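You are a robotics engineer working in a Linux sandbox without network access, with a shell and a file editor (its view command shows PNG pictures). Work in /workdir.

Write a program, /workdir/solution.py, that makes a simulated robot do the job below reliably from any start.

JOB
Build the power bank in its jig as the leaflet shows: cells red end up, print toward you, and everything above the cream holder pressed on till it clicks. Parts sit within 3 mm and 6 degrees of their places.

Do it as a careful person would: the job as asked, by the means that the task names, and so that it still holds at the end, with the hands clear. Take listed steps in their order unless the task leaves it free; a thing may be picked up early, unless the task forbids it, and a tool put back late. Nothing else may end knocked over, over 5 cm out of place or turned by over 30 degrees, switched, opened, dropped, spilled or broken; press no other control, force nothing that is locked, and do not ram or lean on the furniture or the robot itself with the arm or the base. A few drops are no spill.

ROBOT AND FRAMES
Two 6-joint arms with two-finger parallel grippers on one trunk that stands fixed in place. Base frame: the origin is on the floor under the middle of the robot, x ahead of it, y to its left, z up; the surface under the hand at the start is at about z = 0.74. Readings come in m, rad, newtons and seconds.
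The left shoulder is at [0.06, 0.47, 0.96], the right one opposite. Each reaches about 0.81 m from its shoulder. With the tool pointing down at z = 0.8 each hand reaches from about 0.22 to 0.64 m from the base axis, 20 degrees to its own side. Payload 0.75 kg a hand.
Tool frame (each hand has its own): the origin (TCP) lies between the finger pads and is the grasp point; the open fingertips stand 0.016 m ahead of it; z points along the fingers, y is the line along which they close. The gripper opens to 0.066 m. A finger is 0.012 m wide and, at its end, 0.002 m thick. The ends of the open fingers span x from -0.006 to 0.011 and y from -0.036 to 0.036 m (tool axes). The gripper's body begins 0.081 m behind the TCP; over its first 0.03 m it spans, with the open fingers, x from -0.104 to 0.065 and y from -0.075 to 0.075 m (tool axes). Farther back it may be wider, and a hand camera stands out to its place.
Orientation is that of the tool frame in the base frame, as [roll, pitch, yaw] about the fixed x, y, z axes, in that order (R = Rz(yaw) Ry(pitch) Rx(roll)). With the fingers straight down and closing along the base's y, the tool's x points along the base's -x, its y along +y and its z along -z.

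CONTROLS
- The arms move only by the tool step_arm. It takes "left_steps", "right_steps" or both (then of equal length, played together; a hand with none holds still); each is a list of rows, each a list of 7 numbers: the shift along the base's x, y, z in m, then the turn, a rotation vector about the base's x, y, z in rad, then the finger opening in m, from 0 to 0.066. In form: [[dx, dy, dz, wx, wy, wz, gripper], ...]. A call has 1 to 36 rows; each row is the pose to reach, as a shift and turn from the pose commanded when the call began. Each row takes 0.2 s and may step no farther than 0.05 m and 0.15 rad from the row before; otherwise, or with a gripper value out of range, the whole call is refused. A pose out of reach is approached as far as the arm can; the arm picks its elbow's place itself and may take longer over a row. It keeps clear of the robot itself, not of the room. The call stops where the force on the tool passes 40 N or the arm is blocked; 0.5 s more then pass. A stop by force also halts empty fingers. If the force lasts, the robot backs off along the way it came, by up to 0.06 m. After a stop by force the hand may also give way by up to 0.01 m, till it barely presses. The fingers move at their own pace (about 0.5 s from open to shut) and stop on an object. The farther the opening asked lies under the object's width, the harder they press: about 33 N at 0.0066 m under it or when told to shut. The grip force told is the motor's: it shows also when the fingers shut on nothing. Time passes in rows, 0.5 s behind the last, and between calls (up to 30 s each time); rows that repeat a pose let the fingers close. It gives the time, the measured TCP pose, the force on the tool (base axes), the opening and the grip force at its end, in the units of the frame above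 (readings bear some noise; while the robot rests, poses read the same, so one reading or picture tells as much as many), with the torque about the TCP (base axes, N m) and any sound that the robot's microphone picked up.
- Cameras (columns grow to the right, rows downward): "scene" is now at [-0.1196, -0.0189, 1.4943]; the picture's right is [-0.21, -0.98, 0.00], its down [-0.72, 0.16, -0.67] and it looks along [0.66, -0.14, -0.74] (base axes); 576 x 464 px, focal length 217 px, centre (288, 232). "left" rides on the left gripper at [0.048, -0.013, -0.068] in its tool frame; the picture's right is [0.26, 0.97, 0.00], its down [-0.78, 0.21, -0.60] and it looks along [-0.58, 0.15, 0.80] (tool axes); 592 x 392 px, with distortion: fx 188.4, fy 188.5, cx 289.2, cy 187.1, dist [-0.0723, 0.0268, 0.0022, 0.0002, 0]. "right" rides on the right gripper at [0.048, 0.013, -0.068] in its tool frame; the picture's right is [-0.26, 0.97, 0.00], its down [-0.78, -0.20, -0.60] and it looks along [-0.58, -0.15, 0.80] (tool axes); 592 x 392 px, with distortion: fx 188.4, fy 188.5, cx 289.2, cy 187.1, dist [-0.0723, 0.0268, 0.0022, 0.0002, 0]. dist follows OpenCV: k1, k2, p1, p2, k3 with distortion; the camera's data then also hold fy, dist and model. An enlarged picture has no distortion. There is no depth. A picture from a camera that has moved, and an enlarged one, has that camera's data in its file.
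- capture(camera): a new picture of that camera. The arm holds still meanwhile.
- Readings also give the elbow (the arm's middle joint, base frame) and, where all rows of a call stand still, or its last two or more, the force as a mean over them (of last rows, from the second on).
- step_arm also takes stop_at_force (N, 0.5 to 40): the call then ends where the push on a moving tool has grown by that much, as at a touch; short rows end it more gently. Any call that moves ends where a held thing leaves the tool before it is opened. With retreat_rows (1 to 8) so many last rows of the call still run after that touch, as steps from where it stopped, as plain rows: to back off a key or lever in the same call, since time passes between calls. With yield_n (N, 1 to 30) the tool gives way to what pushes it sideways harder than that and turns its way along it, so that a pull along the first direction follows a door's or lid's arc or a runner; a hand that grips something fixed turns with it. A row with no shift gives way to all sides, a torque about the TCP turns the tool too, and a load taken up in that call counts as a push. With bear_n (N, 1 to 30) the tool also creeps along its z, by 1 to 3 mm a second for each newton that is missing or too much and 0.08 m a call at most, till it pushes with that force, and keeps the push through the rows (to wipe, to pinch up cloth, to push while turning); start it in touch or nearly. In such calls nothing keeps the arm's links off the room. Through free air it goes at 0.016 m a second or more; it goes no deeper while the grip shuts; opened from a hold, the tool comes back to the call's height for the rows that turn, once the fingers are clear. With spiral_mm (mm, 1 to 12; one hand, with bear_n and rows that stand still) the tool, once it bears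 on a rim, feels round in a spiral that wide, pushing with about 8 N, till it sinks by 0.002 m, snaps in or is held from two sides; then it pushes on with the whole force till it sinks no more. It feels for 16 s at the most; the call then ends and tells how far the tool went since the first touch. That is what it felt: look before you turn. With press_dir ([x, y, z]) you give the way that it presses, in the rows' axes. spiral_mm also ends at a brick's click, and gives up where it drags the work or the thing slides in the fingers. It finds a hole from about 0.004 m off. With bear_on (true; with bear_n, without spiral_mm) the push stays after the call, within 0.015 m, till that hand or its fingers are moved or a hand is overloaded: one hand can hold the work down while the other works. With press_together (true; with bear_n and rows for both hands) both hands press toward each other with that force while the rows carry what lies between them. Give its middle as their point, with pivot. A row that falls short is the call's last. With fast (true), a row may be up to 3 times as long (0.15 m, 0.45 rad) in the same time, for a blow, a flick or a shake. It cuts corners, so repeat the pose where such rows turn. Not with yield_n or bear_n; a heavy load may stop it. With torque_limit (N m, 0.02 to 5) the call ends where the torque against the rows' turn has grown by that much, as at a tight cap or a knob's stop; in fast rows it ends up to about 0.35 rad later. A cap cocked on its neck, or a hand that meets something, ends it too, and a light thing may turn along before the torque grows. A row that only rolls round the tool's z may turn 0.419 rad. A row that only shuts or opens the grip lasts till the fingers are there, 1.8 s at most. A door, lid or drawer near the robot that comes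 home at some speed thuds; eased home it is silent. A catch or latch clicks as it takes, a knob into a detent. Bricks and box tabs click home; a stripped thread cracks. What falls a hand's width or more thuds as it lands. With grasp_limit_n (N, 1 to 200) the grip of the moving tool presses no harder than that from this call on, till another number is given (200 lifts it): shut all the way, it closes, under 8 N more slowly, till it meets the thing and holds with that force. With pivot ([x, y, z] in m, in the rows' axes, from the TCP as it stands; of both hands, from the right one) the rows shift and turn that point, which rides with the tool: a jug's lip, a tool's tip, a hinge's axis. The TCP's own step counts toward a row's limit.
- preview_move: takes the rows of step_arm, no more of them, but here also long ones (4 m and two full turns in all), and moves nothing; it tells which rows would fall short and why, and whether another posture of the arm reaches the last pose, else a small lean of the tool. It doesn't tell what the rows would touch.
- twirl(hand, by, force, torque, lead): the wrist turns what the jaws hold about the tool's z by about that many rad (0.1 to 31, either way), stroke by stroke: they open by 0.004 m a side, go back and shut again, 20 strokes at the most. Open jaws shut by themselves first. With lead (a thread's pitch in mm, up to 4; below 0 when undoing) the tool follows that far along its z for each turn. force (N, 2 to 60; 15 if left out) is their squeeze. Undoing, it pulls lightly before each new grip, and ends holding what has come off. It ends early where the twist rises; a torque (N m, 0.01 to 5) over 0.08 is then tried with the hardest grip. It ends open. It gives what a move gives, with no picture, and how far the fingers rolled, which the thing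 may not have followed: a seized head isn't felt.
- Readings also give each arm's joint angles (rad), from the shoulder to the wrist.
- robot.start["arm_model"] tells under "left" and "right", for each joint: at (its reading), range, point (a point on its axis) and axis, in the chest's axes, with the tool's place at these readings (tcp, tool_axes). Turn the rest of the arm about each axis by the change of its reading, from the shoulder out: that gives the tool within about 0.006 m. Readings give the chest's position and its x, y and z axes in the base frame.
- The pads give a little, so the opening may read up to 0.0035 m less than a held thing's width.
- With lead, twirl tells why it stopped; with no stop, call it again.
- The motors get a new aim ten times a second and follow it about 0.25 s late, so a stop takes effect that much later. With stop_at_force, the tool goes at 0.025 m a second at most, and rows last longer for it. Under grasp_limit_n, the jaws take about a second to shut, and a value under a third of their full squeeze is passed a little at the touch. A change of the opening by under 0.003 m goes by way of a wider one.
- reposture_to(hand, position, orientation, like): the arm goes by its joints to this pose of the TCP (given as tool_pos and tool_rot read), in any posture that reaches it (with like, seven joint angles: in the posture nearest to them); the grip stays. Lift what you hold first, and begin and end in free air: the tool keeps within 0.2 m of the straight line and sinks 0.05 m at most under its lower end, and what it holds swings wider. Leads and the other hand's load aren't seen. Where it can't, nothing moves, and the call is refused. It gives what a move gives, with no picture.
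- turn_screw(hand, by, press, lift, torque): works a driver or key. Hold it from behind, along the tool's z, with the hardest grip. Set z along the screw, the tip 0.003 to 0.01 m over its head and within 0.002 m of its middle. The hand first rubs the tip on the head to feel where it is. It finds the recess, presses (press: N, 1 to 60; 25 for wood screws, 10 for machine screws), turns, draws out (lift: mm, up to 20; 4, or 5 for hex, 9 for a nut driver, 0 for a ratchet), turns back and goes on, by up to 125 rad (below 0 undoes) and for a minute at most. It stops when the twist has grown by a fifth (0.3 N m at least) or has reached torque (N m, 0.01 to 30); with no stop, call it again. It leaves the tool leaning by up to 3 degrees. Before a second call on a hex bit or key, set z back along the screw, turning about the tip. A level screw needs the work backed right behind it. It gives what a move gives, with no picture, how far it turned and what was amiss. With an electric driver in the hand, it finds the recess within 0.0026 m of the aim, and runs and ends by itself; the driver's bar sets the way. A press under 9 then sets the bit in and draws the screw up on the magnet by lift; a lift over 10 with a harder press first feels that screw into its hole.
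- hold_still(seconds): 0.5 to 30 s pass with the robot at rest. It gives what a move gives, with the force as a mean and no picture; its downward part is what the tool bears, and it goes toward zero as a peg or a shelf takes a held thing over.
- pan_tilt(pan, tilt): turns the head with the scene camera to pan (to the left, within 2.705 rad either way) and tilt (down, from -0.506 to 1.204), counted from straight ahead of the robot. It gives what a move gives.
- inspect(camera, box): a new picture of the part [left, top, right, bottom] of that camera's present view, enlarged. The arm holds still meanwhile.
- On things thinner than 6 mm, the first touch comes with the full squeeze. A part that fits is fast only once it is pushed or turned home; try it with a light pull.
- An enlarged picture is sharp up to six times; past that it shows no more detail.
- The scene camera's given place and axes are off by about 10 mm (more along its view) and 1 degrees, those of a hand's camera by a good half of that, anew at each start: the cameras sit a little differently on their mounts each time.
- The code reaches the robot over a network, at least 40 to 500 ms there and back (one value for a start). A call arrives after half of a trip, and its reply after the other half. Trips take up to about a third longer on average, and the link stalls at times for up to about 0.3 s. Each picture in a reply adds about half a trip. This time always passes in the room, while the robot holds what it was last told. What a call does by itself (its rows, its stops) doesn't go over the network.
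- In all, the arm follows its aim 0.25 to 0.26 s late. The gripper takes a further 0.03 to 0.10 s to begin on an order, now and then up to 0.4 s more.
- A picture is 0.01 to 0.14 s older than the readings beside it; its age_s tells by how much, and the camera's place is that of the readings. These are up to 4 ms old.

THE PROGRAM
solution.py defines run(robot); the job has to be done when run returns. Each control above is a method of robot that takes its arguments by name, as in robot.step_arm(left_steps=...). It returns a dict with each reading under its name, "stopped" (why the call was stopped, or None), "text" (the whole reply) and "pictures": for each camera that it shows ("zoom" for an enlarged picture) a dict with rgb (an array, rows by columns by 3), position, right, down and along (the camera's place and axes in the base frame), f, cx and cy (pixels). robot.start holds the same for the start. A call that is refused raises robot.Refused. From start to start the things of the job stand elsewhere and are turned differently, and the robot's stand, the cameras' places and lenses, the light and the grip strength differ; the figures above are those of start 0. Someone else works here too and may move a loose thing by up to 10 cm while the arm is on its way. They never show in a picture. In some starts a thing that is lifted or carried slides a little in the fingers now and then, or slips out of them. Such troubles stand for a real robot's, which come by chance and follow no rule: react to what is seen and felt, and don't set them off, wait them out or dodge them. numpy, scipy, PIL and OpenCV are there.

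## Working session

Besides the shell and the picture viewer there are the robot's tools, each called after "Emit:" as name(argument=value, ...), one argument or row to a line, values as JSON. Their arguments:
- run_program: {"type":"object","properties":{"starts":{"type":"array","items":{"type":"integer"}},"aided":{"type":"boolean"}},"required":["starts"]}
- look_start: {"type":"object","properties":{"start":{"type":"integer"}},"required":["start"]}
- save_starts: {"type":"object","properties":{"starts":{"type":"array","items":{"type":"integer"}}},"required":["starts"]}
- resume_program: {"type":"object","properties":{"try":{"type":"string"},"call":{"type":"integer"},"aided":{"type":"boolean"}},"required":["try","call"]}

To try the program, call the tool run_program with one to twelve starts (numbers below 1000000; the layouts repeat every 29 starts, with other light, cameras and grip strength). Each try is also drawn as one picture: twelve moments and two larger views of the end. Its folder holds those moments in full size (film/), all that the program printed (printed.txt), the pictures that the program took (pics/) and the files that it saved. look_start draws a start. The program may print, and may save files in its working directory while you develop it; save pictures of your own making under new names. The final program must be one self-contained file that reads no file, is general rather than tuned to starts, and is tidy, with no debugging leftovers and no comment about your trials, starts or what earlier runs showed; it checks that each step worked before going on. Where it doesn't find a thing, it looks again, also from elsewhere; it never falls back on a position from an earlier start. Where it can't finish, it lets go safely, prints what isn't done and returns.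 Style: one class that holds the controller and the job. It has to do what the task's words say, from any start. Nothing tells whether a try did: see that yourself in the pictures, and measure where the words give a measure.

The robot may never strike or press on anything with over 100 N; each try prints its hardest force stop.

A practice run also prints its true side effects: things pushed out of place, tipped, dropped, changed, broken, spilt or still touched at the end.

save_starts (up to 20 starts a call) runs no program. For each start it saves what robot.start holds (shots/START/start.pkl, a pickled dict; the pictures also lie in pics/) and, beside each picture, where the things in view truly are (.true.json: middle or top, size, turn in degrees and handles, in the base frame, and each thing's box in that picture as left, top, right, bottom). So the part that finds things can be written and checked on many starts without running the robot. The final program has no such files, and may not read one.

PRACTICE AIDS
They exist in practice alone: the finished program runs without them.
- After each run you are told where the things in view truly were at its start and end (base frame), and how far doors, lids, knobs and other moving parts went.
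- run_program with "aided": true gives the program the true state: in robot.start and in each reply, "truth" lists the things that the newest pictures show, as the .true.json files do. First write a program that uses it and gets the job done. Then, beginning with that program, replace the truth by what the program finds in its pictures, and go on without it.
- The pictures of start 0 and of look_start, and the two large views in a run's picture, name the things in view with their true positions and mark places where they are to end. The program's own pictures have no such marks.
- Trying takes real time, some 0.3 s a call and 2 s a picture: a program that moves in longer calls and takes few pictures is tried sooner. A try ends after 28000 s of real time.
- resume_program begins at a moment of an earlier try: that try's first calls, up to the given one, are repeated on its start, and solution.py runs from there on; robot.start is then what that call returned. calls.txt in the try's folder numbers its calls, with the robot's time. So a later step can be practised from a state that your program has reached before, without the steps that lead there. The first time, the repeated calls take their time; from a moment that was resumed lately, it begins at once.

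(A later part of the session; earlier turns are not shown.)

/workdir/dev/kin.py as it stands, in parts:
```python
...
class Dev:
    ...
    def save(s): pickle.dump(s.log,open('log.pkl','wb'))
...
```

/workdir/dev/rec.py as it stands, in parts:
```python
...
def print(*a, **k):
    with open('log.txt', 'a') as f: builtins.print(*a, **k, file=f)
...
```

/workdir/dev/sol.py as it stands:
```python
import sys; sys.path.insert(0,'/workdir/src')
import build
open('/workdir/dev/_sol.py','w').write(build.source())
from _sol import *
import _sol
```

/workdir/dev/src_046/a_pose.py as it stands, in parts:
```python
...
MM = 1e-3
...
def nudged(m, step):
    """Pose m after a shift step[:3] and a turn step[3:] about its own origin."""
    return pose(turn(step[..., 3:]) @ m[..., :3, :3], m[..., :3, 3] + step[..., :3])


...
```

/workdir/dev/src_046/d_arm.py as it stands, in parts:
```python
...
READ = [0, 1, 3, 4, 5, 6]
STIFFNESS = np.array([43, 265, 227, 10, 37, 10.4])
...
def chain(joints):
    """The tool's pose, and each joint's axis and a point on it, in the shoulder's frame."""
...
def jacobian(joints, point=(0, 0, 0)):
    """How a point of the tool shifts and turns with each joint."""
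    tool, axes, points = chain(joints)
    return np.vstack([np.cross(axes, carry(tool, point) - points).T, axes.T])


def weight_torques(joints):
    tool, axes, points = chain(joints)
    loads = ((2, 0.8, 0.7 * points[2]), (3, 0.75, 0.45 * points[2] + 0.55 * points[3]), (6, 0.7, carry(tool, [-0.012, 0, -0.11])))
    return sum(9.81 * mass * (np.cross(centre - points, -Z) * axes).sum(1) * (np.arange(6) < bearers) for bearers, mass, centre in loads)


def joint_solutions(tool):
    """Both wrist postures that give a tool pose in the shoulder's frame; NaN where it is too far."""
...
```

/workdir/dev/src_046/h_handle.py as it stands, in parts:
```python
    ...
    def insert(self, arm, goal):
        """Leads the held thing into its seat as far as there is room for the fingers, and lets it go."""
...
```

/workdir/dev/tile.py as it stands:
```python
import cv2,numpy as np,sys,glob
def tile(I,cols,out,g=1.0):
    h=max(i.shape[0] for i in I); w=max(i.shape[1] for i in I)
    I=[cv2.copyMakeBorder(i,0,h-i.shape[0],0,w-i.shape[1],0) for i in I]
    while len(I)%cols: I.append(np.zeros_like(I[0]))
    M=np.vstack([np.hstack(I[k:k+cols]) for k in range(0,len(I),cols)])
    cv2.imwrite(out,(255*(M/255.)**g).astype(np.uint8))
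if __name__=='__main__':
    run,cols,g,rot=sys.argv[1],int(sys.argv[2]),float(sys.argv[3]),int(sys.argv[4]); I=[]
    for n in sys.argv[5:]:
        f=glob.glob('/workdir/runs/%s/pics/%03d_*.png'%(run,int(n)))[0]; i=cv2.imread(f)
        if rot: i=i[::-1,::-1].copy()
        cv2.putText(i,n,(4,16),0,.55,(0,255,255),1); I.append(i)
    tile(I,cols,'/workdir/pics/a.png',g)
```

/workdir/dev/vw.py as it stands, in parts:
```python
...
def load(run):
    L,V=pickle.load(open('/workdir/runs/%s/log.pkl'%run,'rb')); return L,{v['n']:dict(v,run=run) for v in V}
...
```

```bash
cd /workdir; for s in 52 55 256 196; do echo "#### $s"; sed -n '/== plug \[-17/,$p' runs/046_start$s/log.txt | cut -c1-200 | head -36; done
```

```text
#### 52
== plug [-17.   0.  84.] call 1142 real 2293 owed 0 try 0
   examined plug 1.58 [-0.2 -0.3  0.6  8.4 14.2 16.2] tilt 3
  chart [21.5 26. ]
  start 23.8 right [-0.    -3.818 19.611] 0.016
   1154 far 0.90/64 [-0.8 -1.2  0.7] [  1. -25. -21.] sd [0.5 0.7 0.5] [ 9.  7. 16.]
   1156 near 0.92/64 [ 0.2 -0.3 -0.1] [ 4. -3. -3.] sd [0.4 0.5 0.2] [ 7.  6. 15.]
   1161 at  [ 1.  -0.1 -0.6] [ -3.   0. -11.] 
   opening 15.0 for 16.0
   1164 in hand 0.74/59 [-1.1 -0.   0.9] [ 31. -41.  -5.] sd [0.4 0.5 0.2] [10. 10. 23.]
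  move right seat 23.3
   lowest 0.00175 [-1.9 -1.9 -1.8 -1.6 -1.3 -1.1 -0.8 -0.6 -0.6]
   1170 stack right 0.69/295 [1.5 0.8 1.1] [-2.  1.  3.] sd [0.2 0.5 0.2] [3. 2. 3.]
   1170   thing 0.60/59 [ 0.1 -0.1 -0.1] [-5. -3. -2.] sd [0.2 0.6 0.3] [12.  8. 13.]
   1171 stack left 0.67/182 [ 0.5 -1.3 -0.4] [4. 1. 5.] sd [0.7 0.3 0.2] [4. 4. 2.]
   1171   thing 0.64/25 [ 0.1  0.4 -0.2] [-1. -1. -1.] sd [0.2 0.2 0.1] [10.  8. 13.]
   alight 1178 [-0.7  0.4  4.4] [-2.   0.8  1.3]
    F 2.0 [-0.2  0.  -1.9] [6.9, 8.4, 7.2]
    F 4.0 [-0.1 -0.4 -2. ] [7.6, 7.5, 7.4]
    F 6.0 [-0.  -0.3 -2.3] [4.7, 4.3, 8.7]
    F 8.0 [ 0.6 -1.4 -3.6] [6.3, 6.1, 12.3]
  SOUND 1183 heard snap
    F 10.0 [ 1.3 -2.7 -6.4] [7.0, 4.9, 14.4]
   jab 1184 [-1.2  1.6  0. ] [-44.  43. -12.]
  SOUND 1185 heard pop
   1187 stack right 0.49/200 [-0.7 -0.3 -0.1] [-3. -3.  2.] sd [0.3 0.7 0.3] [4. 3. 4.]
   1187   thing 0.89/46 [ 0.1 -0.3  1.9] [20. 14.  2.] sd [0.2 0.6 0.4] [17. 11. 18.]
   seated 0.89 [ 0.1 -0.3  1.9 20.  13.5  2.4]
ce:59 ce:31 ce:61 ce:32 ce:89 ce:63 ce:62 ce:48 ho:49 ra:48 ra:59 bo:81 di:58 sh:61 li:101 bu!:14 bu:41 pl:47 pl:82 pl:45 owed 1 left 0
EXC IndexError('list index out of range') try_step:2564 <- assemble:2451 <- build:2463 <- exp:2571 <- develop:2536
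calls 1187 pics 294 real 2357 s cpu 279
#### 55
== plug [-17.   0.  84.] call 1022 real 2263 owed 0 try 0
   examined plug 1.48 [ 0.2  0.5 -0.9 -3.2  8.7 -3.8] tilt 2
  chart [21.5 26.1]
  start 24.4 right [-0.    -3.818 19.611] 0.016
   1034 far 0.85/63 [3.8 1.1 0.4] [ 16. -53.   8.] sd [0.7 0.5 0.5] [ 7.  9. 15.]
   1036 near 0.81/64 [0.4 0.1 0.1] [-2. -1. -1.] sd [0.5 0.3 0.3] [ 7.  7. 13.]
   1039 at  [ 0.4 -0.1 -0.5] [-2. -1.  0.] 
   opening 14.7 for 16.0
   1042 in hand 0.81/59 [ 1.1  0.4 -1.7] [28. -2. 42.] sd [0.6 0.4 0.3] [ 8. 11. 19.]
  move right pass 29.4
   1046 in hand 0.79/59 [ 0.4  0.1 -1.4] [-4. 46.  4.] sd [0.4 0.5 0.2] [19.  9. 12.]
   1050 far 0.71/97 [-1.1  1.4  1.5] [ 21. -12. -26.] sd [1.1 0.4 0.3] [ 9. 11.  7.]
   1052 near 0.71/71 [-1.1 -0.6 -0.8] [2. 0. 2.] sd [0.7 0.3 0.3] [7. 9. 7.]
   1055 at  [-0.1  0.9 -0.3] [-5.  1. -3.] 
   opening 3.5 for 4.7
   1059 in hand 0.78/51 [-0.2  0.2  1.3] [ 20. -34.  -0.] sd [0.8 0.4 0.5] [13. 16.  8.]
  move left pass 25.0
   1063 in hand 0.68/52 [-0.4  0.1  0.7] [ 1.  8. -3.] sd [0.6 0.5 0.3] [15. 10. 12.]
   1067 far 0.80/54 [0.6 0.9 1.1] [ 11. -11.  19.] sd [1.1 0.3 0.3] [11. 18. 12.]
   1069 near 0.78/53 [ 0.3 -0.1  0. ] [ 1.  1. -2.] sd [0.8 0.2 0.2] [ 7. 15.  9.]
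   1074 at  [-0.4 -0.4 -0.6] [-0.  3. -2.] 
   opening 14.7 for 16.0
   1078 in hand 0.78/48 [0.4 0.2 2. ] [ 4. 42.  1.] sd [0.8 0.3 0.1] [ 9.  8. 17.]
  move right seat 18.4
   lowest 0.002 [-1.7 -1.7 -1.7 -1.7 -1.5 -1.3 -1.1 -0.8 -0.6]
REFUSED reposture_to it found no way there; nothing moved
REFUSED reposture_to it found no way there; nothing moved
   1088 stack right 0.63/68 [ 3.1 -1.7 -0.9] [-1.  1.  4.] sd [0.4 0.5 0.4] [4. 4. 2.]
   1088   thing 0.87/48 [-0.2 -0.   0.1] [ 4. -1. -0.] sd [0.2 0.3 0.6] [7. 8. 9.]
   1089 stack left 0.72/246 [ 0.8 -1.1 -0.6] [ 1.  0. -4.] sd [0.4 0.3 0.2] [3. 2. 2.]
   1089   thing 0.63/45 [ 0.1 -0.   0.2] [-3. -1. -2.] sd [0.1 0.1 0.2] [6. 8. 7.]
   alight 1093 [-0.7  0.4  5.6] [-0.1  0.4  1.9]
    F 2.0 [ 0.6  0.1 -1.6] [-2.3, -3.4, 6.5]
    F 4.0 [ 0.5  0.  -2.2] [3.6, 2.1, 9.2]
  SOUND 1096 heard snap
    F 6.0 [ 0.1 -2.7 -5.9] [2.9, 0.5, 8.3]
#### 256
== plug [-17.   0.  84.] call 1087 real 2533 owed 0 try 0
   examined plug 1.48 [ 0.1  0.2 -0.2 10.4 -5.   8. ] tilt 3
  chart [21.5 26. ]
  start 26.0 right [ 0.     0.5   15.634] 0.016
   1100 far 0.97/38 [ 1.  -1.1  0.8] [-21.  37.  -9.] sd [0.3 0.5 1.1] [24. 18.  8.]
   1102 near 0.96/38 [-0.4  0.  -0.1] [-1. -0. -1.] sd [0.3 0.4 0.8] [22. 16.  7.]
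   1104 at  [0.1 0.6 0.6] [-2.  5. -4.] 
   opening 15.1 for 16.0
   1107 in hand 0.99/19 [-0.1  0.1  0.6] [10.  3. -1.] sd [1.  0.9 0.9] [45. 53. 12.]
  move right seat 27.3
   lowest 0.0 [-0.4 -0.4 -0.4 -0.4 -0.4 -0.4 -0.4 -0.4 -0.4]
REFUSED reposture_to it found no way there; nothing moved
REFUSED reposture_to it found no way there; nothing moved
REFUSED reposture_to it found no way there; nothing moved
   1119 stack right 0.70/91 [ 2.6 -1.7  0.8] [-0. -1.  3.] sd [0.4 0.5 0.3] [4. 4. 2.]
   1119   thing 0.92/21 [-0.1 -0.1  0.1] [0. 0. 1.] sd [0.4 0.4 0.6] [15. 14. 10.]
   1120 stack left 0.73/223 [0.  0.2 0.5] [-1.  1.  0.] sd [0.5 0.5 0.2] [3. 3. 3.]
   1120   thing 0.74/31 [ 0.4 -0.3  1.3] [  4. -11.  -3.] sd [0.3 0.2 0.3] [10. 13.  8.]
   alight 1131 [1.1 1.8 5.1] [-1.6  0.3  1.2]
    F 2.0 [ 0.2 -0.2  0.1] [-9.3, -10.9, 2.5]
    F 4.0 [-0.1  0.2 -1.7] [2.2, 0.5, 6.7]
    F 6.0 [ 0.1 -0.2 -2. ] [-4.2, -6.9, 7.5]
    F 8.0 [ 0.3 -0.3 -2. ] [-2.3, -6.7, 9.8]
  SOUND 1136 heard snap
    F 10.0 [ 1.7 -0.1 -4.8] [11.4, 7.3, 12.8]
   jab 1137 [0.5 0.3 1.5] [-42.  50. -17.]
  SOUND 1138 heard pop
   1140 stack right 0.56/182 [-0.6 -0.2 -0.5] [-1. -1. -1.] sd [0.4 0.4 0.4] [4. 4. 2.]
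   1140   thing 0.90/42 [ 0.2 -0.   0.9] [ 43.  30. -39.] sd [0.4 0.4 0.9] [13. 20. 10.]
   seated 0.90 [  0.2  -0.    1.7  42.8  29.5 -38.9]
ce:49 ce:52 ce:57 ce:32 ce:78 ce:49 ce:62 ce:48 ho:53 ra:47 ra:61 bo:79 di:65 sh:63 li:52 bu:65 pl:40 pl:80 pl:53 owed 1 left 0
EXC IndexError('list index out of range') try_step:2564 <- assemble:2451 <- build:2463 <- exp:2571 <- develop:2536
calls 1140 pics 279 real 2664 s cpu 280
#### 196
== plug [-17.   0.  84.] call 1050 real 2795 owed 0 try 0
   examined plug 1.41 [ -0.3  -0.3   0.2   1.6   6.7 -11.2] tilt 2
  chart [21.4 25.9]
  start 22.0 right [-0.     3.889 19.682] 0.016
   1062 far 0.93/58 [-0.4  0.2 -0.6] [-51.  37.  -0.] sd [0.3 0.3 0.9] [7. 6. 9.]
   1064 near 0.84/57 [0.2 0.1 0.4] [-3. -0. -0.] sd [0.2 0.2 0.6] [6. 5. 7.]
   1065 at  [ 0.4 -0.9 -0.6] [-5.  3.  1.] 
   opening 14.8 for 16.0
   1068 in hand 0.83/45 [0.  0.6 0.5] [-7. -8. -8.] sd [0.2 0.3 0.7] [12.  9.  9.]
  move right seat 24.0
   lowest 0.00125 [-1.4 -1.1 -1.1 -0.9 -0.7 -0.6 -0.6 -0.6 -0.6]
REFUSED reposture_to it found no way there; nothing moved
REFUSED reposture_to it found no way there; nothing moved
   1076 stack right 0.80/63 [ 1.5 -1.2 -0.2] [-1.  3.  3.] sd [0.3 0.4 0.4] [4. 3. 2.]
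   1076   thing 0.82/46 [0.  0.2 0.2] [ 1. -5. -0.] sd [0.2 0.3 0.6] [ 6. 10.  8.]
   1077 stack left 0.70/300 [-0.2 -1.2  0.5] [-3.  1. -1.] sd [0.5 0.3 0.2] [3. 2. 2.]
   1077   thing 0.64/45 [ 0.1  0.  -0.7] [ 0. -7.  0.] sd [0.2 0.1 0.2] [6. 9. 8.]
   alight 1086 [-0.5  0.6  4.8] [-0.9  0.8  2.7]
    F 2.0 [ 1.2 -0.3 -2.6] [-1.9, -4.2, 4.4]
    F 4.0 [ 1.3  0.  -4.2] [6.4, 3.0, 8.2]
    F 6.0 [ 1.2 -0.4 -4.6] [5.7, 2.0, 8.9]
  SOUND 1090 heard snap
    F 8.0 [ 0.9 -2.4 -7.2] [6.7, 1.7, 9.0]
   jab 1091 [-1.9  1.   0.7] [-47.  53. -29.]
   1094 stack right 0.44/158 [ 0.8 -0.5  1.2] [-0. -1.  1.] sd [0.4 0.5 0.4] [4. 4. 3.]
   1094   thing 0.82/51 [0.  0.1 0.9] [ 29.  38. -46.] sd [0.4 0.5 0.8] [20. 17. 13.]
   seated 0.82 [  0.    0.1   0.9  28.7  38.  -45.8]
The power bank is built.
ce!:11 ce:87 ce:32 ce:31 ce:26 ce:47 ce:66 ce:66 ce:42 ho:43 ra:57 ra:72 bo:79 di:85 sh:56 li:54 bu:66 pl:38 pl:34 pl:44 owed 0 left 0
calls 1100 pics 282 real 2895 s cpu 440
```

```bash
cd /workdir; head -32 src/d_arm.py; cat dev/vw.py | head -60; cat dev/bt.py; ls dev; ls start0/pics
```

```text
# ---------------------------------------------------------------- arms and hands
# Joint angles are kept as the right arm counts them; the left arm's readings are mirrored.

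AXES = (Z, Y, Y, Z, Y, Z)
LINKS = np.array([(0, 0, 0), (0.05955, 0, 0.3), (0, 0, 0.3), (0, 0, 0), (0, 0, 0), (0, 0, 0.1997)])
LOWEST = np.array([-3.054, -1.815, 0.197, -3.054, -1.833, -3.054])
HIGHEST = np.array([3.054, 1.222, 3.107, 3.054, 2.199, 3.054])
READ = [0, 1, 3, 4, 5, 6]
STIFFNESS = np.array([43, 265, 227, 10, 37, 10.4])
# How far a joint's aim must lead it, in rad: for the weight that it bears (per N m), and for friction.
SAG = np.array([0, 3.15, 2.3, 17, 12, 30]) * 1e-3
DRAG = np.array([3.5, 4, 8, 3.5, 2, 4]) * 1e-3
LOADED_DRAG = np.array([0, 1.25, 0, 0, 0, 0]) * 1e-3
# The fingers' widest opening, and the least change of it that they make without a detour.
WIDEST, NOTCH = 0.066, 4.4 * MM
MOUNT = pose(Rotation.from_matrix([[-0.2557, -0.776, -0.5766], [0.9668, -0.2052, -0.1526], [0, -0.5964, 0.8027]]).as_matrix(), (0.0475, 0.0127, -0.068))
PAD = np.array([2.2, 0, 16]) * MM
TIP_EDGES = np.array([(-2.8, 0, 16), (7.1, 0, 16), (2.2, -2, 16), (2.2, 2, 16)]) * MM
# Sections of a finger (y counts outward from the gap) and of the hand behind it: z, x and y spans.
FINGER = (((16, (-2.8, 7.1), (0, 2)), (-40, (-22.6, 17.8), (5.7, 26.6))),
          ((-40, (-24, 24), (5.7, 29)), (-81, (-32, 33), (5.7, 40))))
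PALM = (((-81, (-22, 33), (-75, 75)), (-110, (-22, 33), (-75, 75))),
        ((-85, (-104, -22), (-25, 25)), (-135, (-104, -22), (-25, 25))),
        ((-62, (40, 65), (-26, 26)), (-90, (33, 65), (-26, 26))),
        ((-110, (-38, 38), (-40, 40)), (-230, (-35, 35), (-35, 35))))


def chain(joints):
    """The tool's pose, and each joint's axis and a point on it, in the shoulder's frame."""
    rot, at = np.broadcast_to(np.eye(3), joints.shape[:-1] + (3, 3)), np.zeros(joints.shape[:-1] + (3,))
    axes, points = [], []
    for angle, axis, link in zip(np.moveaxis(joints, -1, 0), AXES, LINKS):
from sol import *
import pickle
from tile import tile
np.set_printoptions(linewidth=220,suppress=True,precision=2)
KIND={p.name:p for p in PARTS}
def load(run):
    L,V=pickle.load(open('/workdir/runs/%s/log.pkl'%run,'rb')); return L,{v['n']:dict(v,run=run) for v in V}
def view(v):
    rgb=cv2.imread('/workdir/runs/%s/v%04d.png'%(v['run'],v['n']))[...,::-1]; m=v['pose']
    p=picture(dict(rgb=rgb,f=v['f'],cx=v['centre'][0],cy=v['centre'][1],right=m[:3,0],down=m[:3,1],along=m[:3,2],position=m[:3,3])); p.blockers=v['blockers']; return p
def draw(pic,*bodies,gamma=1.0,scale=1):
    im=(255*(pic.rgb[...,::-1]/255.)**gamma).astype(np.uint8); im=cv2.resize(im,None,fx=scale,fy=scale,interpolation=cv2.INTER_CUBIC)
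    cols=[(0,255,255),(255,0,255),(0,255,0),(255,255,0),(0,128,255)]
    for k,(b,m) in enumerate(bodies):
        o=outline(b,m,pic)
        for p,n in zip(o.pixels,o.normals):
            t=np.array([n[1],-n[0]])*1.5; p=(p+.5)*scale-.5
            cv2.line(im,tuple(((p-t)*16).astype(int)),tuple(((p+t)*16).astype(int)),cols[k%5],1,cv2.LINE_AA,4)
    return im
def job_from(path):
    job=PowerBankBuilder.__new__(PowerBankBuilder); job.__dict__.update(pickle.load(open('/workdir/runs/'+path,'rb')))
    job.berth=1.0
    for t in job.things: t.part=KIND[t.part]
    return job
def full_view(run,V,n):
    """a stored picture as look() gave it, and the job at that time"""
    job=job_from('%s/state_%04d.pkl'%(run,n)); p=view(V[n]); arm=next((a for a in job.arms if a.name==V[n]['arm']),None)
    p.hands=[b for a in job.arms for b in job.arm_solids(a)[:1 if a is arm else 3]]; p.name=V[n]['arm'] or 'scene'; p.n=n
    return p,job
"""bt.py RUN word a b : believed (held or last) pose at each view, against the truth"""
from vw import *
import sys
run,word,a,b=sys.argv[1],sys.argv[2],int(sys.argv[3]),int(sys.argv[4])
L,V=load(run); y0=.035 if int(run.split('start')[1])%29 in (9,27) else -.065
for e in L:
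    if a<=e['n']<=b:
        out=[]
        for t in e.get('truth',[]):
            if any(w in t['name'] for w in word.split(',')):
                c=t['centre']; out.append('%s %s y%.0f t%.0f'%(t['name'].split()[-1][:3],np.array([(y0-c[1])*1e3,(c[0]-.6225)*1e3,(c[2]-.748)*1e3]).round(1),t.get('yaw',0)+90,t.get('tilt',0)))
        bel=''
        if e['n'] in V:
            job=job_from('%s/state_%04d.pkl'%(run,e['n']))
            for arm in job.arms:
                if arm.held: bel='  BELIEF %s %s'%((carry(arm.held.pose,arm.held.part.middle)*1e3).round(1),(Rotation.from_matrix(arm.held.pose[:3,:3]).as_euler('xyz')/DEG).round(1))
        print(e['n'],e.get('name',e.get('control','')),' | '.join(out),bel)
_sol.py
an.py
an2.py
an3.py
base_ps.pkl
bt.py
cal.pkl
calls.py
cmp.py
col1.py
crop.py
d1.py
d2.py
d3.py
e1.py
e2.py
e3.py
ed.py
ev.py
f1.py
f2.py
geo.py
go.sh
hand0.py
hist.py
ideal.py
kin.py
lk.py
m1.py
m2.py
m3.py
m4.py
m5.py
m6.py
m7.py
m8.py
met.py
old
p1.py
p2.py
per1.py
pm.py
py
q.py
rec.py
seg.sh
sh1.py
sm.py
sol.py
src_034
src_035
src_036
src_038
src_039
src_041
src_046
station.py
station_P.pkl
sv.py
t2.py
t3.py
t4.py
t5.py
t6.py
t7.py
t8.py
t9.py
t9b.py
th.py
tile.py
top.py
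tp.py
tr.py
util.py
vw.py
wt.py
x1.py
x10.py
x11.py
x12.py
x2.py
x3.py
x4.py
x5.py
x6.py
x7.py
x8.py
x9.py
z.py
000_left.json
000_left.png
000_right.json
000_right.png
000_scene.json
000_scene.png
```

```bash
cd /workdir; for s in 48 49 47 37 35 39; do echo "#### $s"; sed -n '/== plug \[-17/,$p' runs/046_start$s/log.txt | grep -v REFUSED | cut -c1-120 | awk '/move .* seat/{p=1} p{print} /pop/{c++} c>0{k++} k>7{exit}' | grep -v "stack\|  thing"; done
```

```text
#### 48
  move right seat 19.9
   lowest 0.0015 [-0.7 -0.7 -0.7 -0.7 -0.7 -0.5 -0.3 -0.3 -0.2]
   alight 1196 [-0.3  0.1  3.7] [-0.7  0.5  2.4]
    F 2.0 [ 0.4 -0.3 -1.5] [-0.7, -0.1, 4.4]
    F 4.0 [ 0.2 -0.3 -2.3] [-6.0, -5.7, 9.1]
    F 6.0 [ 0.1 -0.3 -3.1] [2.1, 0.6, 8.8]
    F 8.0 [ 0.  -0.7 -3.2] [2.9, 0.2, 10.8]
    F 10.0 [-0.2 -1.5 -3.2] [3.1, 0.2, 12.8]
    F 12.0 [-0.6 -2.1 -4.5] [4.0, 1.5, 14.5]
   jab 1203 [-0.5  2.   3.4] [-55.  77. -32.]
  SOUND 1206 heard pop
Snag: something came loose under the plug.
   1213 down  [-1.2  0.2  0.6] [-1.  6.  0.] 
== plug [-17.   0.  84.] call 1216 real 2556 owed 2 try 1
   press plug [-37.   0. 104.] tilt 41 roll 0
   alight 1225 [0.  0.8 6.2] [-0.8  0.4  1.1]
    F 1.1 [ 1.  -0.4 -0. ] [-10.9, -8.4, 3.0]
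#### 49
  move right seat 19.8
   lowest 0.00175 [-1.6 -1.6 -1.6 -1.3 -1.1 -0.8 -0.6 -0.5 -0.5]
   alight 1289 [-0.2  0.3  2.7] [-0.7  0.4  1. ]
    F 2.0 [ 0.6  0.1 -2.1] [-8.2, -9.1, 6.6]
    F 4.0 [ 0.3 -0.2 -2.8] [-0.8, -2.3, 5.6]
    F 6.0 [ 0.5 -0.2 -3.5] [0.8, -0.2, 9.4]
    F 8.0 [ 0.6 -0.5 -3.6] [8.1, 6.8, 9.1]
    F 10.0 [ 0.7 -1.  -3.8] [6.9, 3.8, 13.1]
    F 12.0 [ 0.6 -1.3 -3.7] [6.0, 3.0, 14.2]
  SOUND 1296 heard pop
   jab 1296 [-0.6  1.   2.2] [-59.  80. -37.]
  SOUND 1299 heard pop
#### 47
  move right seat 20.4
   lowest 0.002 [-1.6 -1.6 -1.6 -1.6 -1.5 -1.3 -1.  -0.8 -0.5]
   alight 1006 [-0.2  0.8  4.8] [1.  0.9 1.2]
    F 2.0 [-0.1  0.3 -1.2] [2.4, 2.6, 5.9]
    F 4.0 [-0.3 -0.1 -2.2] [3.4, -0.2, 6.3]
    F 6.0 [-0.3 -0.3 -2.4] [6.3, 2.9, 9.0]
    F 8.0 [-0.7 -2.1 -3.1] [0.0, -3.5, 9.7]
    F 10.0 [-1.2 -3.8 -5. ] [4.2, 0.6, 11.4]
   jab 1012 [-2.5  1.5  2.5] [-47.  35. -20.]
  SOUND 1015 heard pop
   seated 0.96 [ 0.3  0.2  4.1 47.4 18.6 -1.3]
   seated 0.91 [ 0.1  0.1  3.6 23.3 -7.1 -3.8]
Snag: the plug is not in its seat.
#### 37
  move right seat 26.5
   lowest 0.0015 [-1.4 -1.4 -1.4 -1.1 -0.9 -0.6 -0.4 -0.3 -0.3]
   alight 1016 [-0.8  0.5  5.2] [0.5 0.8 0.8]
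    F 2.0 [ 0.8 -0.1 -1.3] [-3.4, -5.4, 6.4]
    F 4.0 [ 1.1 -0.2 -2.3] [-2.7, -2.6, 8.8]
    F 6.0 [ 1.5  0.  -3.5] [6.1, 5.0, 10.2]
    F 8.0 [ 1.6 -0.1 -3.8] [3.9, 1.1, 11.5]
    F 10.0 [ 1.5 -0.8 -3.7] [6.2, 3.7, 14.0]
    F 12.0 [ 1.3 -0.8 -3.8] [11.0, 7.4, 16.0]
  SOUND 1023 heard pop
   jab 1023 [-1.2 -1.   2.2] [-51.  61. -32.]
  SOUND 1026 heard pop
#### 35
  move right seat 23.1
   lowest 0.002 [-1.7 -1.4 -1.2 -1.1 -1.1 -1.1 -0.9 -0.7 -0.5]
   alight 1282 [-0.8  0.5  4.7] [-1.3  2.2  4.5]
   jab 1282 [ 2.5 -0.2  9.5] [8. 1. 8.]
   alight 1293 [-0.2  0.2  5.3] [-0.9  1.7  4.3]
    F 2.0 [ 0.  -0.7 -5.9] [5.3, 5.6, 4.3]
    F 4.0 [ 0.2 -1.5 -7.4] [-1.1, -2.2, 6.9]
   jab 1296 [0.2 0.4 2.2] [-15.  11.  -1.]
  SOUND 1299 heard pop
   seated 0.82 [-1.  -0.1  4.3 30.2 55.4 -7.7]
   seated 0.86 [ 0.1 -0.1  3.4 10.9 39.8 10.5]
#### 39
  move right seat 18.2
   lowest 0.0015 [-1.  -0.7 -0.5 -0.2  0.   0.3  0.5  0.8  1. ]
   alight 1526 [-0.6  0.4  3. ] [-0.4 -0.2 -0.5]
    F 2.0 [ 1.2  0.7 -1.4] [-2.9, -0.6, 4.0]
    F 4.0 [ 1.3  0.9 -1.7] [0.7, 1.5, 6.1]
    F 6.0 [ 1.5  0.9 -2. ] [-0.3, 2.0, 9.3]
    F 8.0 [ 1.4  1.1 -2.1] [13.4, 8.2, 11.2]
    F 10.0 [ 1.8  1.1 -2.4] [4.3, 7.1, 13.1]
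  SOUND 1532 heard pop
    F 12.0 [ 2.2  1.  -2.8] [1.9, 6.4, 15.0]
   jab 1533 [-0.3 -1.4  2.4] [ 65. -79.  25.]
  SOUND 1537 heard snap
```

```bash
cd /workdir/dev; sed -n 1,200p rec.py | head -120; cat > /tmp/a1.py <<'E'
import sys; sys.path.insert(0,'/workdir/dev')
from vw import *
L,V=load('046_start37')
e=[x for x in L if x['n']==1018][0]
print({k:(v if k not in('truth','text') else '..') for k,v in e.items()})
E
./py /tmp/a1.py
```

```text
# ---- development recorder (never part of the final file)
import pickle, time, traceback, os, copy
np.set_printoptions(linewidth=220, suppress=True, precision=3)
import builtins
LOG = []
def print(*a, **k):
    with open('log.txt', 'a') as f: builtins.print(*a, **k, file=f)
def tell(*a):
    print(*a); builtins.print(*a)
KIND = {p.name: p for p in PARTS}
class Recorder:
    def __init__(s, robot):
        s.r = robot; s.start = robot.start; s.Refused = robot.Refused; s.log = []; s.n = 0; s.npic = 0; s.job = None; s.t0 = time.time(); s.views = []
    def __getattr__(s, name):
        def f(**kw):
            try: r = getattr(s.r, name)(**kw)
            except s.Refused as e:
                s.log.append(dict(call=name, kw=kw, n=s.n, refused=str(e))); print('REFUSED', name, str(e)[:40 if name == 'reposture_to' else 200]); raise
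            s.n += 1
            e = {k: v for k, v in r.items() if k != 'pictures'}; e.update(call=name, kw=kw, n=s.n); s.log.append(e); s.last = r
            for k in r:
                if 'sound' in k or 'heard' in k: print('  SOUND', s.n, k, r[k])
            if r.get('stopped'): print('  STOPPED', s.n, r['stopped'])
            return r
        return f
def save_view(job, pic, arm):
    n = job.robot.n
    cv2.imwrite('v%04d.png' % n, pic.rgb[..., ::-1])
    job.robot.views.append(dict(n=n, f=pic.f, centre=pic.centre, pose=pic.pose.copy(), blockers=pic.blockers, arm=arm.name if arm else None,
        tools={a.name: job.tool(a) for a in job.arms}, openings={a.name: a.opening for a in job.arms}))
    pic.n = n
def checkpoint(job, name=None):
    state = {k: v for k, v in job.__dict__.items() if k not in ('robot', 'lenses', 'setbacks')}
    for t in job.things: t.part = t.part.name
    pickle.dump(state, open('state_%04d.pkl' % job.robot.n, 'wb'))
    for t in job.things: t.part = KIND[t.part]
    if name != 'quiet': print('checkpoint', job.robot.n, name or '', 'real %.0f s' % (time.time() - job.robot.t0))
def restore(job, path):
    job.__dict__.update(pickle.load(open(path, 'rb'))); job.robot.n = int(path[-8:-4])
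    for t in job.things: t.part = KIND[t.part]
    job.note(job.robot.start)
class Dev(PowerBankBuilder):
    def trace(self, tag, found, before, frame=None, at=None):
        after = frame if found is None else found.pose
        step = offset(before, after)
        if at is not None:
            step[:3] = carry(after, at) - at
        if found is None:
            step[:3] = carry(after, PAD) - carry(before, PAD)
        elif frame is not None:
            step = (step.reshape(2, 3) @ frame[:3, :3]).ravel()
        print("   %d %s" % (self.robot.n, tag), "" if found is None else "%.2f/%d" % (found.match, found.seen), (step[:3] * 1e3).round(1), (step[3:] * 1e3).round(),
              "" if found is None else "sd %s %s" % ((np.sqrt(np.diag(found.cover))[:3] * 1e3).round(1), (np.sqrt(np.diag(found.cover))[3:] * 1e3).round()))
    def look(self, arm, points=None):
        pic = super().look(arm, points); save_view(self, pic, arm); checkpoint(self, 'quiet'); return pic
def develop(robot, f, cls=None):
    R = Recorder(robot); job = (cls or Dev)(R)
    try: f(job)
    except Exception as e: tell('EXC', repr(e)[:300], ' <- '.join('%s:%d' % (fr.name, fr.lineno) for fr in traceback.extract_tb(e.__traceback__)[::-1][:8]))
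    finally: pickle.dump((R.log, R.views), open('log.pkl', 'wb')); tell('calls', R.n, 'pics', len(R.views), 'real %.0f s' % (time.time() - R.t0), 'cpu %.0f' % time.process_time())
def tl(az, tilt, roll=0):
    """tool rotation: z tilted from straight down toward azimuth az (station frame); roll 0 = camera on the inner side"""
    return turn(Z * az * DEG) @ turn(Y * (180 - tilt) * DEG) @ turn(Z * roll * DEG)
def at_pad(rot, p): return pose(rot, np.array(p) * MM - rot @ PAD)
def goto(job, arm, T):
    S = job.postures(arm, T); S = S[leeway(S) > 0.02]
    if not len(S): raise Snag('no ik %s' % T[:3, 3])
    job.swing(arm, S[np.abs(S - arm.joints).sum(1).argmin()])
def miss(job, arm, T): return ((carry(job.tool(arm), PAD) - carry(T, PAD)) * 1e3).round(2), (offset(T, job.tool(arm))[3:] * 1e3).round(0)
{'stopped': None, 'text': '..', 'time_s': 1570.3, 'left_tool_pos': [0.5902, 0.0315, 0.8632], 'left_tool_rot': [-2.124, -0.972, -2.477], 'left_force': [5.5, -1.8, -2.2], 'left_torque': [0.05, 0.11, -0.01], 'left_gripper_width': 0.0109, 'left_grip_force': 0.0, 'left_joint angles': [0.471, 1.035, 0.0, 1.019, 1.588, 0.852, 0.658], 'left_elbow': [0.3157, 0.3397, 1.0573], 'right_tool_pos': [0.6114, -0.0476, 0.8676], 'right_tool_rot': [2.882, 0.974, 2.93], 'right_force': [-2.7, -2.6, 8.8], 'right_torque': [0.1, -0.07, 0.08], 'right_gripper_width': 0.0149, 'right_grip_force': 32.8, 'right_joint angles': [0.812, 0.955, 0.0, 0.986, 2.039, -0.661, -1.531], 'right_elbow': [0.2506, -0.2676, 1.0869], "right joints allow a turn about the tool's z of": [4.538, -1.396], 'chest position': [-0.0001, -0.0001, 0.96], 'chest axes': [[1.0, 0.0, 0.0001], [0.0, 1.0, 0.0], [-0.0001, 0.0, 1.0]], 'head pan, tilt': [-0.133, 0.881], 'truth': '..', 'call': 'step_arm', 'kw': {'right_steps': [[-0.0011923416165465772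, -0.00047903654586722855, -0.0037003116880190146, 0.00354323854883014, 0.010625509889320364, -0.004447107404417869, 0.0], [-0.0024077845531200737, -0.000961529172612885, -0.0073874648482673555, 0.007070380529523974, 0.021240272829542692, -0.008937134776673137, 0.0]]}, 'n': 1018}
```

```bash
cd /workdir/dev; cat > /tmp/a1.py <<'E'
import sys; sys.path.insert(0,'/workdir/dev')
from vw import *
def show(run,a,b,side='right'):
    L,V=load(run); sg=np.array([1,1,1,1,1,1]) if side=='right' else np.array([-1,1,1,-1,1,-1])
    E={e['n']:e for e in L if 'refused' not in e}
    q0=np.array(E[a][side+'_joint angles'])[READ]*sg
    J=jacobian(q0,np.array([2.2,0,30])*MM)
    print(run,'q',q0,'Jz',J[2].round(3),'give mrad/N',(-J[2]/STIFFNESS*1e3).round(2))
    for n in range(a,b+1):
        e=E[n]; q=np.array(e[side+'_joint angles'])[READ]*sg
        print(n,e['call'],((q-q0)*1e3).round(),e[side+'_force'],e[side+'_torque'],e.get('heard',''),e[side+'_gripper_width'])
show('046_start37',1016,1026)
show('046_start196',1086,1093)
show('046_start196',1006,1014)
show('046_start39',1526,1533)
E
./py /tmp/a1.py
```

```text
046_start37 q [ 0.82  0.95  0.99  2.   -0.66 -1.52] Jz [ 0.   -0.7  -0.43 -0.12  0.02  0.  ] give mrad/N [-0.    2.66  1.88 11.84 -0.5  -0.03]
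1016 step_arm [0. 0. 0. 0. 0. 0.] [-4.1, -4.7, 4.3] [0.18, 0.0, 0.0]  0.0149
1017 step_arm [-2.  0. -2. 18.  0. -5.] [-3.4, -5.4, 6.4] [0.02, -0.2, -0.14]  0.0149
1018 step_arm [ -5.   2.  -7.  39.   0. -14.] [-2.7, -2.6, 8.8] [0.1, -0.07, 0.08]  0.0149
1019 step_arm [-7.  2. -5. 42.  3. -3.] [6.1, 5.0, 10.2] [-0.16, -0.23, -0.05]  0.0149
1020 step_arm [ -9.   2. -12.  66.   1. -12.] [3.9, 1.1, 11.5] [0.06, -0.38, 0.11]  0.0149
1021 step_arm [-11.   0. -10.  79.   1.  -7.] [6.2, 3.7, 14.0] [-0.16, -0.43, -0.14]  0.0149
1022 step_arm [-12.  -2. -10.  89.   7.  -5.] [11.0, 7.4, 16.0] [-0.29, -0.45, -0.05]  0.0146
1023 step_arm [-12.  -2. -10.  91.   5.  -8.] [3.2, 4.2, 0.0] [0.01, -0.01, 0.04] pop 0.0148Traceback (most recent call last):
  File "/tmp/a1.py", line 12, in <module>
    show('046_start37',1016,1026)
    ~~~~^^^^^^^^^^^^^^^^^^^^^^^^^
  File "/tmp/a1.py", line 10, in show
    e=E[n]; q=np.array(e[side+'_joint angles'])[READ]*sg
                       ~^^^^^^^^^^^^^^^^^^^^^^
KeyError: 'right_joint angles'
```

```bash
cd /workdir/dev; cat > /tmp/a2.py <<'E'
import sys,re,glob,os; sys.path.insert(0,'/workdir/dev')
from vw import *
rows=[]
for d in sorted(glob.glob('/workdir/runs/046_*')):
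    run=os.path.basename(d); L,V=pickle.load(open(d+'/log.pkl','rb'))
    L=[e for e in L if 'refused' not in e]
    # reconstruct aims from reposture_to + rows
    aim={}; 
    for e in L:
        for side in ('right','left'):
            sg=np.array([1,1,1,1,1,1]) if side=='right' else np.array([-1,1,1,-1,1,-1])
            if e['call']=='reposture_to' and e['kw']['hand']==side:
                aim[side]=np.array(e['kw']['like'])[READ]*sg
            elif e['call']=='step_arm' and side+'_steps' in e['kw'] and side in aim:
                if e.get('stopped'): aim.pop(side); continue
                T=nudged(chain(aim[side])[0],np.array(e['kw'][side+'_steps'][-1][:6])); S=joint_solutions(T)
                aim[side]=S[np.nan_to_num(np.abs(S-aim[side]).sum(1),nan=99).argmin()]
                q=np.array(e[side+'_joint angles'])[READ]*sg
                tau=jacobian(q,np.zeros(3)).T@np.r_[e[side+'_force'],e[side+'_torque']]
                rows.append(np.r_[int(run.split('start')[1]),side=='left',e['n'],len(e['kw'][side+'_steps']),q,aim[side],tau,e[side+'_force'],weight_torques(q)])
R=np.array(rows); np.save('/tmp/R.npy',R); print(R.shape)
for left in (0,1):
  for s in np.unique(R[:,0]):
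    r=R[(R[:,0]==s)&(R[:,1]==left)]
    if len(r)<30: continue
    out=[]
    for j in range(6):
        d=r[:,10+j]-r[:,4+j]; ok=np.isfinite(d)
        A=np.c_[r[ok,16+j],r[ok,25+j],np.ones(ok.sum())]; c=np.linalg.lstsq(A,d[ok],rcond=None)[0]
        out.append('%7.1f (%.1f)'%(1/c[0],1e3*np.std(A@c-d[ok])))
    print(left,int(s),len(r),*out)
E
./py /tmp/a2.py
```

```text
(8334, 31)
0 35 567  -963.4 (4.9)  -183.1 (10.2)  -352.5 (7.8)  -110.5 (5.2)  -705.6 (6.9)   -27.2 (5.5)
0 37 480 -95295.5 (4.2)  -201.8 (9.7)  -307.6 (6.1)   -72.2 (6.3)  -556.7 (7.1)   -33.9 (5.8)
0 39 746 -1731.6 (5.5)  -213.4 (9.8)  -274.2 (5.8)   -67.0 (6.2)  -538.7 (7.7)   -33.2 (5.3)
0 47 1156  -124.8 (9.2)  -230.0 (8.8)  -254.6 (5.9)   -61.8 (5.7)  -381.9 (7.3)   -52.8 (5.3)
0 48 497 -2283.3 (4.5)  -198.9 (10.7)  -292.5 (7.3)   -71.3 (6.4) -1601.3 (6.0)   -55.4 (5.3)
0 49 595 -2131.9 (4.3)  -196.5 (10.3)  -334.8 (7.7)   -74.6 (5.8)  -803.7 (6.7)   -37.0 (5.3)
0 52 468 -3955.7 (4.7)  -183.9 (10.4)  -374.9 (7.1)   -92.4 (6.1)  -834.7 (6.0)   -28.9 (5.8)
0 55 383  2619.5 (5.2)  -181.6 (9.4)  -340.0 (6.4)   -86.4 (5.7)  -736.6 (5.9)   -28.7 (5.5)
0 62 461 -1172.7 (5.5)  -190.8 (9.7)  -309.2 (5.8)   -71.5 (6.3)  -681.4 (5.7)   -35.3 (6.0)
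0 63 443 -1870.4 (4.8)  -197.1 (10.2)  -301.9 (7.5)   -67.7 (6.0)  -672.4 (7.2)   -47.2 (5.9)
0 196 446 -3892.1 (4.3)  -171.2 (9.7)  -334.0 (5.7)  -100.8 (5.6) -1402.9 (5.6)   -33.9 (5.6)
0 256 424 -2028.8 (5.6)  -183.3 (9.8)  -362.8 (6.8)  -104.5 (8.3) -1272.5 (5.3)   -27.4 (8.1)
1 35 140 -5062.8 (4.2)  -158.5 (8.2)  -292.4 (6.0)  -228.1 (4.5) -1533.1 (3.9)   -20.7 (5.5)
1 37 99 -5045.1 (4.1)  -164.7 (7.5)  -242.0 (5.2) -2053.8 (4.7) -1002.3 (3.8)   -20.4 (5.3)
1 39 129 -12486.1 (3.9)  -165.9 (6.9)  -299.8 (5.3)  -137.5 (4.8) -1191.7 (3.8)   -21.0 (5.0)
1 47 156  7029.5 (3.9)  -162.7 (6.8)  -266.9 (5.3)  -276.2 (5.2) -1222.2 (3.5)   -23.8 (5.9)
1 48 168   906.7 (4.4)  -142.1 (12.4)  -308.1 (8.1)   -92.4 (115.9)   536.2 (57.3)   -14.0 (165.3)
1 49 189  -988.2 (5.2)  -152.0 (11.3)  -593.9 (6.1)  -207.7 (4.8)  -649.9 (3.4)   -31.3 (5.3)
1 52 128 -86506.1 (4.6)  -147.4 (7.1)  -263.3 (5.3)  -151.6 (5.2) -1306.5 (3.3)   -17.4 (5.4)
1 55 149 -9276.6 (3.7)  -168.7 (7.5)  -347.8 (5.4)  -261.0 (4.3)  -830.6 (4.0)   -23.4 (4.9)
1 62 129 -1270.9 (5.3)  -168.3 (6.5)  -262.3 (4.5)  -201.1 (4.2)  -926.6 (3.5)   -20.7 (4.6)
1 63 133 -10324.3 (4.6)  -170.3 (6.8)  -308.8 (5.6)  -279.3 (4.7) -1078.2 (3.6)   -18.7 (5.4)
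1 196 102  5770.6 (3.5)  -158.2 (7.2)  -334.1 (4.7)  -692.2 (6.2)  -819.2 (3.2)   -19.6 (6.5)
1 256 146 -2774.1 (5.5)  -164.6 (7.1)  -335.4 (5.2)  -181.5 (5.6) -1319.2 (3.3)   -24.2 (5.8)
```

```bash
cd /workdir/dev; cat > /tmp/a3.py <<'E'
import sys,re,glob,os; sys.path.insert(0,'/workdir/dev')
from vw import *
R=np.load('/tmp/R.npy'); idx={(int(r[0]),int(r[2])):r for r in R}
out=[]
for d in sorted(glob.glob('/workdir/runs/046_*')):
    s=int(d.split('start')[1]); lines=open(d+'/log.txt').read().split('\n'); part=None
    for i,l in enumerate(lines):
        if l.startswith('=='): part=l.split()[1]; kind='jab'
        if l.startswith('   press'): kind='press '+l.split()[1]
        if l.startswith('   alight'):
            n=int(l.split()[1]); k=0; F=0; snd=''
            for m in lines[i+1:]:
                if m.startswith('    F'): k+=1; F=float(m.split()[1])
                elif 'SOUND' in m: snd+=m.split()[-1]; break
                else: break
            if k>=2 and (s,n) in idx and (s,n+k) in idx:
                a,b=idx[s,n],idx[s,n+k]
                dq=b[4:10]-a[4:10]; da=b[10:16]-a[10:16]; dt=b[16:22]-a[16:22]
                out.append((kind,s,n,F,a[4:10],dq,da,dt,b[22:25],snd,b[10:16]-b[4:10],b[16:22]))
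for kind in sorted(set(o[0] for o in out)):
    O=[o for o in out if o[0]==kind]; print('##',kind,len(O))
    for o in O[:7]: print(o[1],o[2],o[3],'q4,5',o[4][3:5],'dq',(o[5]*1e3).round(),'daim',(o[6]*1e3).round(),'tau',o[11].round(2),o[8],o[9])
D=np.array([o[10] for o in out]); T=np.array([o[11] for o in out])
for j in range(6):
    c=np.polyfit(T[:,j],D[:,j],1); print(j,'K',1/c[0],'corr',np.corrcoef(T[:,j],D[:,j])[0,1], 'K other way', np.polyfit(D[:,j],T[:,j],1)[0])
E
./py /tmp/a3.py
```

```text
## jab 30
196 1009 4.0 q4,5 [ 2.36 -0.76] dq [-3.  2. -2. 17.  0.  8.] daim [ 0. 10.  7. 41. -7.  0.] tau [-1.52 -5.59 -3.   -1.14  0.14 -0.14] [ 0.1 -3.1  8.4] snap
196 1086 6.0 q4,5 [ 2.1  -0.81] dq [-7.  2. -2. 40.  6.  9.] daim [-0. 16. 11. 77. -4.  0.] tau [-1.21 -6.67 -4.76 -1.77  0.85 -0.15] [5.7 2.  8.9] snap
256 999 6.0 q4,5 [-0.66  0.75] dq [-6.  2. -7. 36.  5.  0.] daim [-0. 16. 11. 53. 13.  0.] tau [-1.54 -6.06 -2.96 -0.99  0.03 -0.04] [-1.6 -3.9  9.4] snap
256 1080 4.0 q4,5 [-1.02  0.88] dq [ -7.   7. -20.  47.  12.  -9.] daim [-0. 11.  7. 55.  4.  0.] tau [-1.83 -5.22 -1.9  -0.99  1.3   0.07] [-6.  -8.1  8.6] snap
256 1131 8.0 q4,5 [-0.61  1.02] dq [-12.   3. -16.  54.   8.   2.] daim [-0. 21. 14. 86. 17.  0.] tau [-2.67 -6.37 -2.97 -1.54  0.32 -0.02] [-2.3 -6.7  9.8] snap
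35 1293 4.0 q4,5 [-0.78  0.76] dq [-2. 10. -5. 23.  3.  0.] daim [-0. 10.  7. 40.  7. -0.] tau [-0.81 -4.56 -2.34 -0.7   0.01  0.02] [-1.1 -2.2  6.9] 
37 938 6.0 q4,5 [-0.73  0.91] dq [ -8.   4. -11.  45.   3.  -7.] daim [-0. 15. 11. 67. 10. -0.] tau [-0.61 -7.48 -5.68 -1.66 -1.97 -0.07] [7.9 4.7 9.7] snap
## press board 3
256 716 4.0 q4,5 [0.  0.9] dq [ 0.  2.  3. -2.  3.  0.] daim [-0. 10.  7.  0. 12.  0.] tau [-0.08 -4.21 -3.25  0.   -1.46  0.03] [4.7 3.2 5.3] snap
37 642 4.0 q4,5 [-0.01  0.87] dq [ 2.  2.  2. -3.  7.  4.] daim [ 0. 10.  7.  0. 12. -0.] tau [-0.16 -3.73 -2.11 -0.14 -0.49 -0.1 ] [-0.1 -0.5  5.5] snap
49 802 4.0 q4,5 [-0.05  0.86] dq [-2.  4. -3.  2. 14. -3.] daim [ 0. 11.  7.  3. 12.  0.] tau [-0.59 -3.17 -1.55 -0.08 -0.21  0.07] [-1.4 -2.   4.8] snap
## press cell 21
196 353 4.0 q4,5 [-0.03  0.73] dq [ 0.  2. -5.  0.  2.  2.] daim [-0. 10.  7.  2. 12.  0.] tau [ 0.29 -4.93 -3.22 -0.05 -1.13 -0.08] [1.1 1.3 6.8] 
196 419 4.0 q4,5 [-0.04  0.96] dq [ 0.  4. -5.  4.  4.  1.] daim [-0. 10.  7.  3. 10.  0.] tau [ 0.26 -4.2  -3.19 -0.05 -1.35 -0.08] [4.  3.3 5.4] 
256 318 4.0 q4,5 [-0.    0.83] dq [ 0.  2. -2.  0. 10. -4.] daim [ 0. 10.  7.  0. 12.  0.] tau [ 0.39 -3.91 -1.36  0.11  0.27  0.04] [-5.5 -2.7  6.7] 
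256 429 4.0 q4,5 [-0.    0.72] dq [ 0.  5. -7.  0. 18.  0.] daim [-0. 10.  7.  0. 12.  0.] tau [ 0.08 -2.04  0.9   0.05  1.4   0.04] [-9.4 -6.5  5.2] 
35 316 4.0 q4,5 [0.04 0.79] dq [ 0.  2. -7. -7. 13.  3.] daim [ 0. 10.  7. -2. 12. -0.] tau [ 0.18 -4.28 -0.76  0.07  0.9   0.06] [-9.6 -5.5  8.1] 
35 380 4.0 q4,5 [0.02 0.74] dq [ 0.  2. -4.  7.  7. -7.] daim [ 0. 10.  7. -1. 12. -0.] tau [ 0.31 -4.14 -1.51  0.15  0.1   0.07] [-4.7 -2.9  7. ] 
35 448 4.0 q4,5 [0.03 0.99] dq [  0.   6. -14.   0.  16.   1.] daim [ 0. 10.  7. -2.  9. -0.] tau [ 0.58 -4.07 -0.77  0.15  1.13 -0.08] [-8.5 -5.2  7.9] 
## press lid 39
196 903 15.0 q4,5 [-0.04  0.8 ] dq [-3.  3. -9. 10. 14. -2.] daim [ 0. 39. 27.  9. 47.  0.] tau [ -0.69 -11.    -7.49  -0.16  -2.88   0.05] [ 4.7  2.3 14.7] snap
256 893 12.0 q4,5 [-0.01  0.88] dq [ 0.  2. -5.  0. 12. -2.] daim [ 0. 31. 21.  2. 35.  0.] tau [ 0.52 -8.07 -4.57 -0.01 -1.23 -0.12] [-2.  -0.7 11.5] snap
35 1014 18.0 q4,5 [0.04 0.82] dq [  0.   9. -19.  -9.  24.   3.] daim [ -0.  47.  32. -10.  55.  -0.] tau [ -0.17 -14.4  -10.99   0.11  -4.79   0.04] [12.6  8.9 18.5] 
35 1089 18.0 q4,5 [0.03 0.84] dq [  0.   9. -23.  -3.  33.  -1.] daim [ 0. 47. 32. -8. 55. -0.] tau [  0.52 -12.39  -6.74   0.23  -1.58   0.06] [-4.3 -2.1 18. ] 
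35 1107 18.0 q4,5 [0.   0.66] dq [  2.   5. -14.  -7.  28.   7.] daim [ 0. 48. 34. -1. 66. -0.] tau [  0.63 -14.57 -10.68  -0.03  -4.58  -0.11] [ 8.3  6.7 18.7] 
37 840 12.0 q4,5 [-0.02  0.87] dq [-1.  0. -2.  7.  7. -1.] daim [ 0. 31. 22.  4. 36. -0.] tau [  0.14 -11.19  -7.88  -0.01  -3.15   0.04] [ 6.4  5.1 14.8] snap
37 1089 18.0 q4,5 [-1.56  0.64] dq [-11. -12. -14. 127. -30.   0.] daim [ -0.  46.  32. 200. -32.   3.] tau [ -1.59 -16.5  -10.13  -3.08   1.26  -0.34] [ 3.3 -0.8 24.1] 
## press plug 26
35 1178 4.0 q4,5 [0.03 0.87] dq [0. 2. 0. 2. 0. 2.] daim [ 0. 10.  7. -2. 12. -0.] tau [ 0.33 -3.41 -1.    0.1   0.41  0.01] [-6.1 -3.7  5.6] snap
35 1216 10.0 q4,5 [-0.78  0.93] dq [-12.   3. -17.  84.   7.  -7.] daim [  0.  26.  18. 122.  17.  -0.] tau [-0.03 -9.72 -6.9  -2.08 -2.56 -0.25] [ 8.7  6.8 12.4] 
37 1047 6.8 q4,5 [-0.02  0.7 ] dq [ -1.   6. -13.   5.  16.  -4.] daim [ 0. 18. 13.  1. 25. -0.] tau [ 0.08 -5.49 -2.29  0.02 -0.17  0.02] [-6.1 -4.6  8.3] 
37 1071 12.0 q4,5 [-0.02  0.9 ] dq [ 2.  2. -5. -2. 18.  2.] daim [ 0. 31. 22.  4. 36. -0.] tau [  0.3  -10.18  -6.41   0.05  -2.14   0.  ] [ 1.7  1.7 14.1] 
39 1266 8.0 q4,5 [0.06 0.81] dq [ 2.  3. -5. -3.  5.  3.] daim [ 0. 21. 15. -8. 26. -0.] tau [ 1.15 -9.04 -6.59  0.35 -2.69 -0.04] [ 5.   5.5 12. ] snap
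39 1420 2.3 q4,5 [0.07 0.61] dq [0. 2. 0. 0. 4. 3.] daim [ 0.  6.  4. -2.  9. -0.] tau [-0.17 -4.09 -2.7  -0.01 -0.93 -0.04] [1.4 0.7 5.7] snap
39 1439 12.0 q4,5 [0.06 0.81] dq [  5.   3.  -7. -20.  11.  -2.] daim [ -0.  31.  22. -11.  38.  -1.] tau [ 0.34 -8.2  -4.56  0.03 -1.22 -0.1 ] [-2.7 -1.4 11.7] 
0 K -145.67383454213368 corr -0.7176243769464393 K other way -75.01980273701403
1 K -264.2458241760186 corr -0.971625635420859 K other way -249.4629549880443
2 K -274.04733684513536 corr -0.863948802460253 K other way -204.55099669447677
3 K -55.7421072860388 corr -0.9900193278999676 K other way -54.63497258005989
4 K -129.184424146372 corr -0.8996677848535152 K other way -104.56214717594173
5 K -214.70381136059905 corr -0.14320163469684108 K other way -4.402868404672834
```

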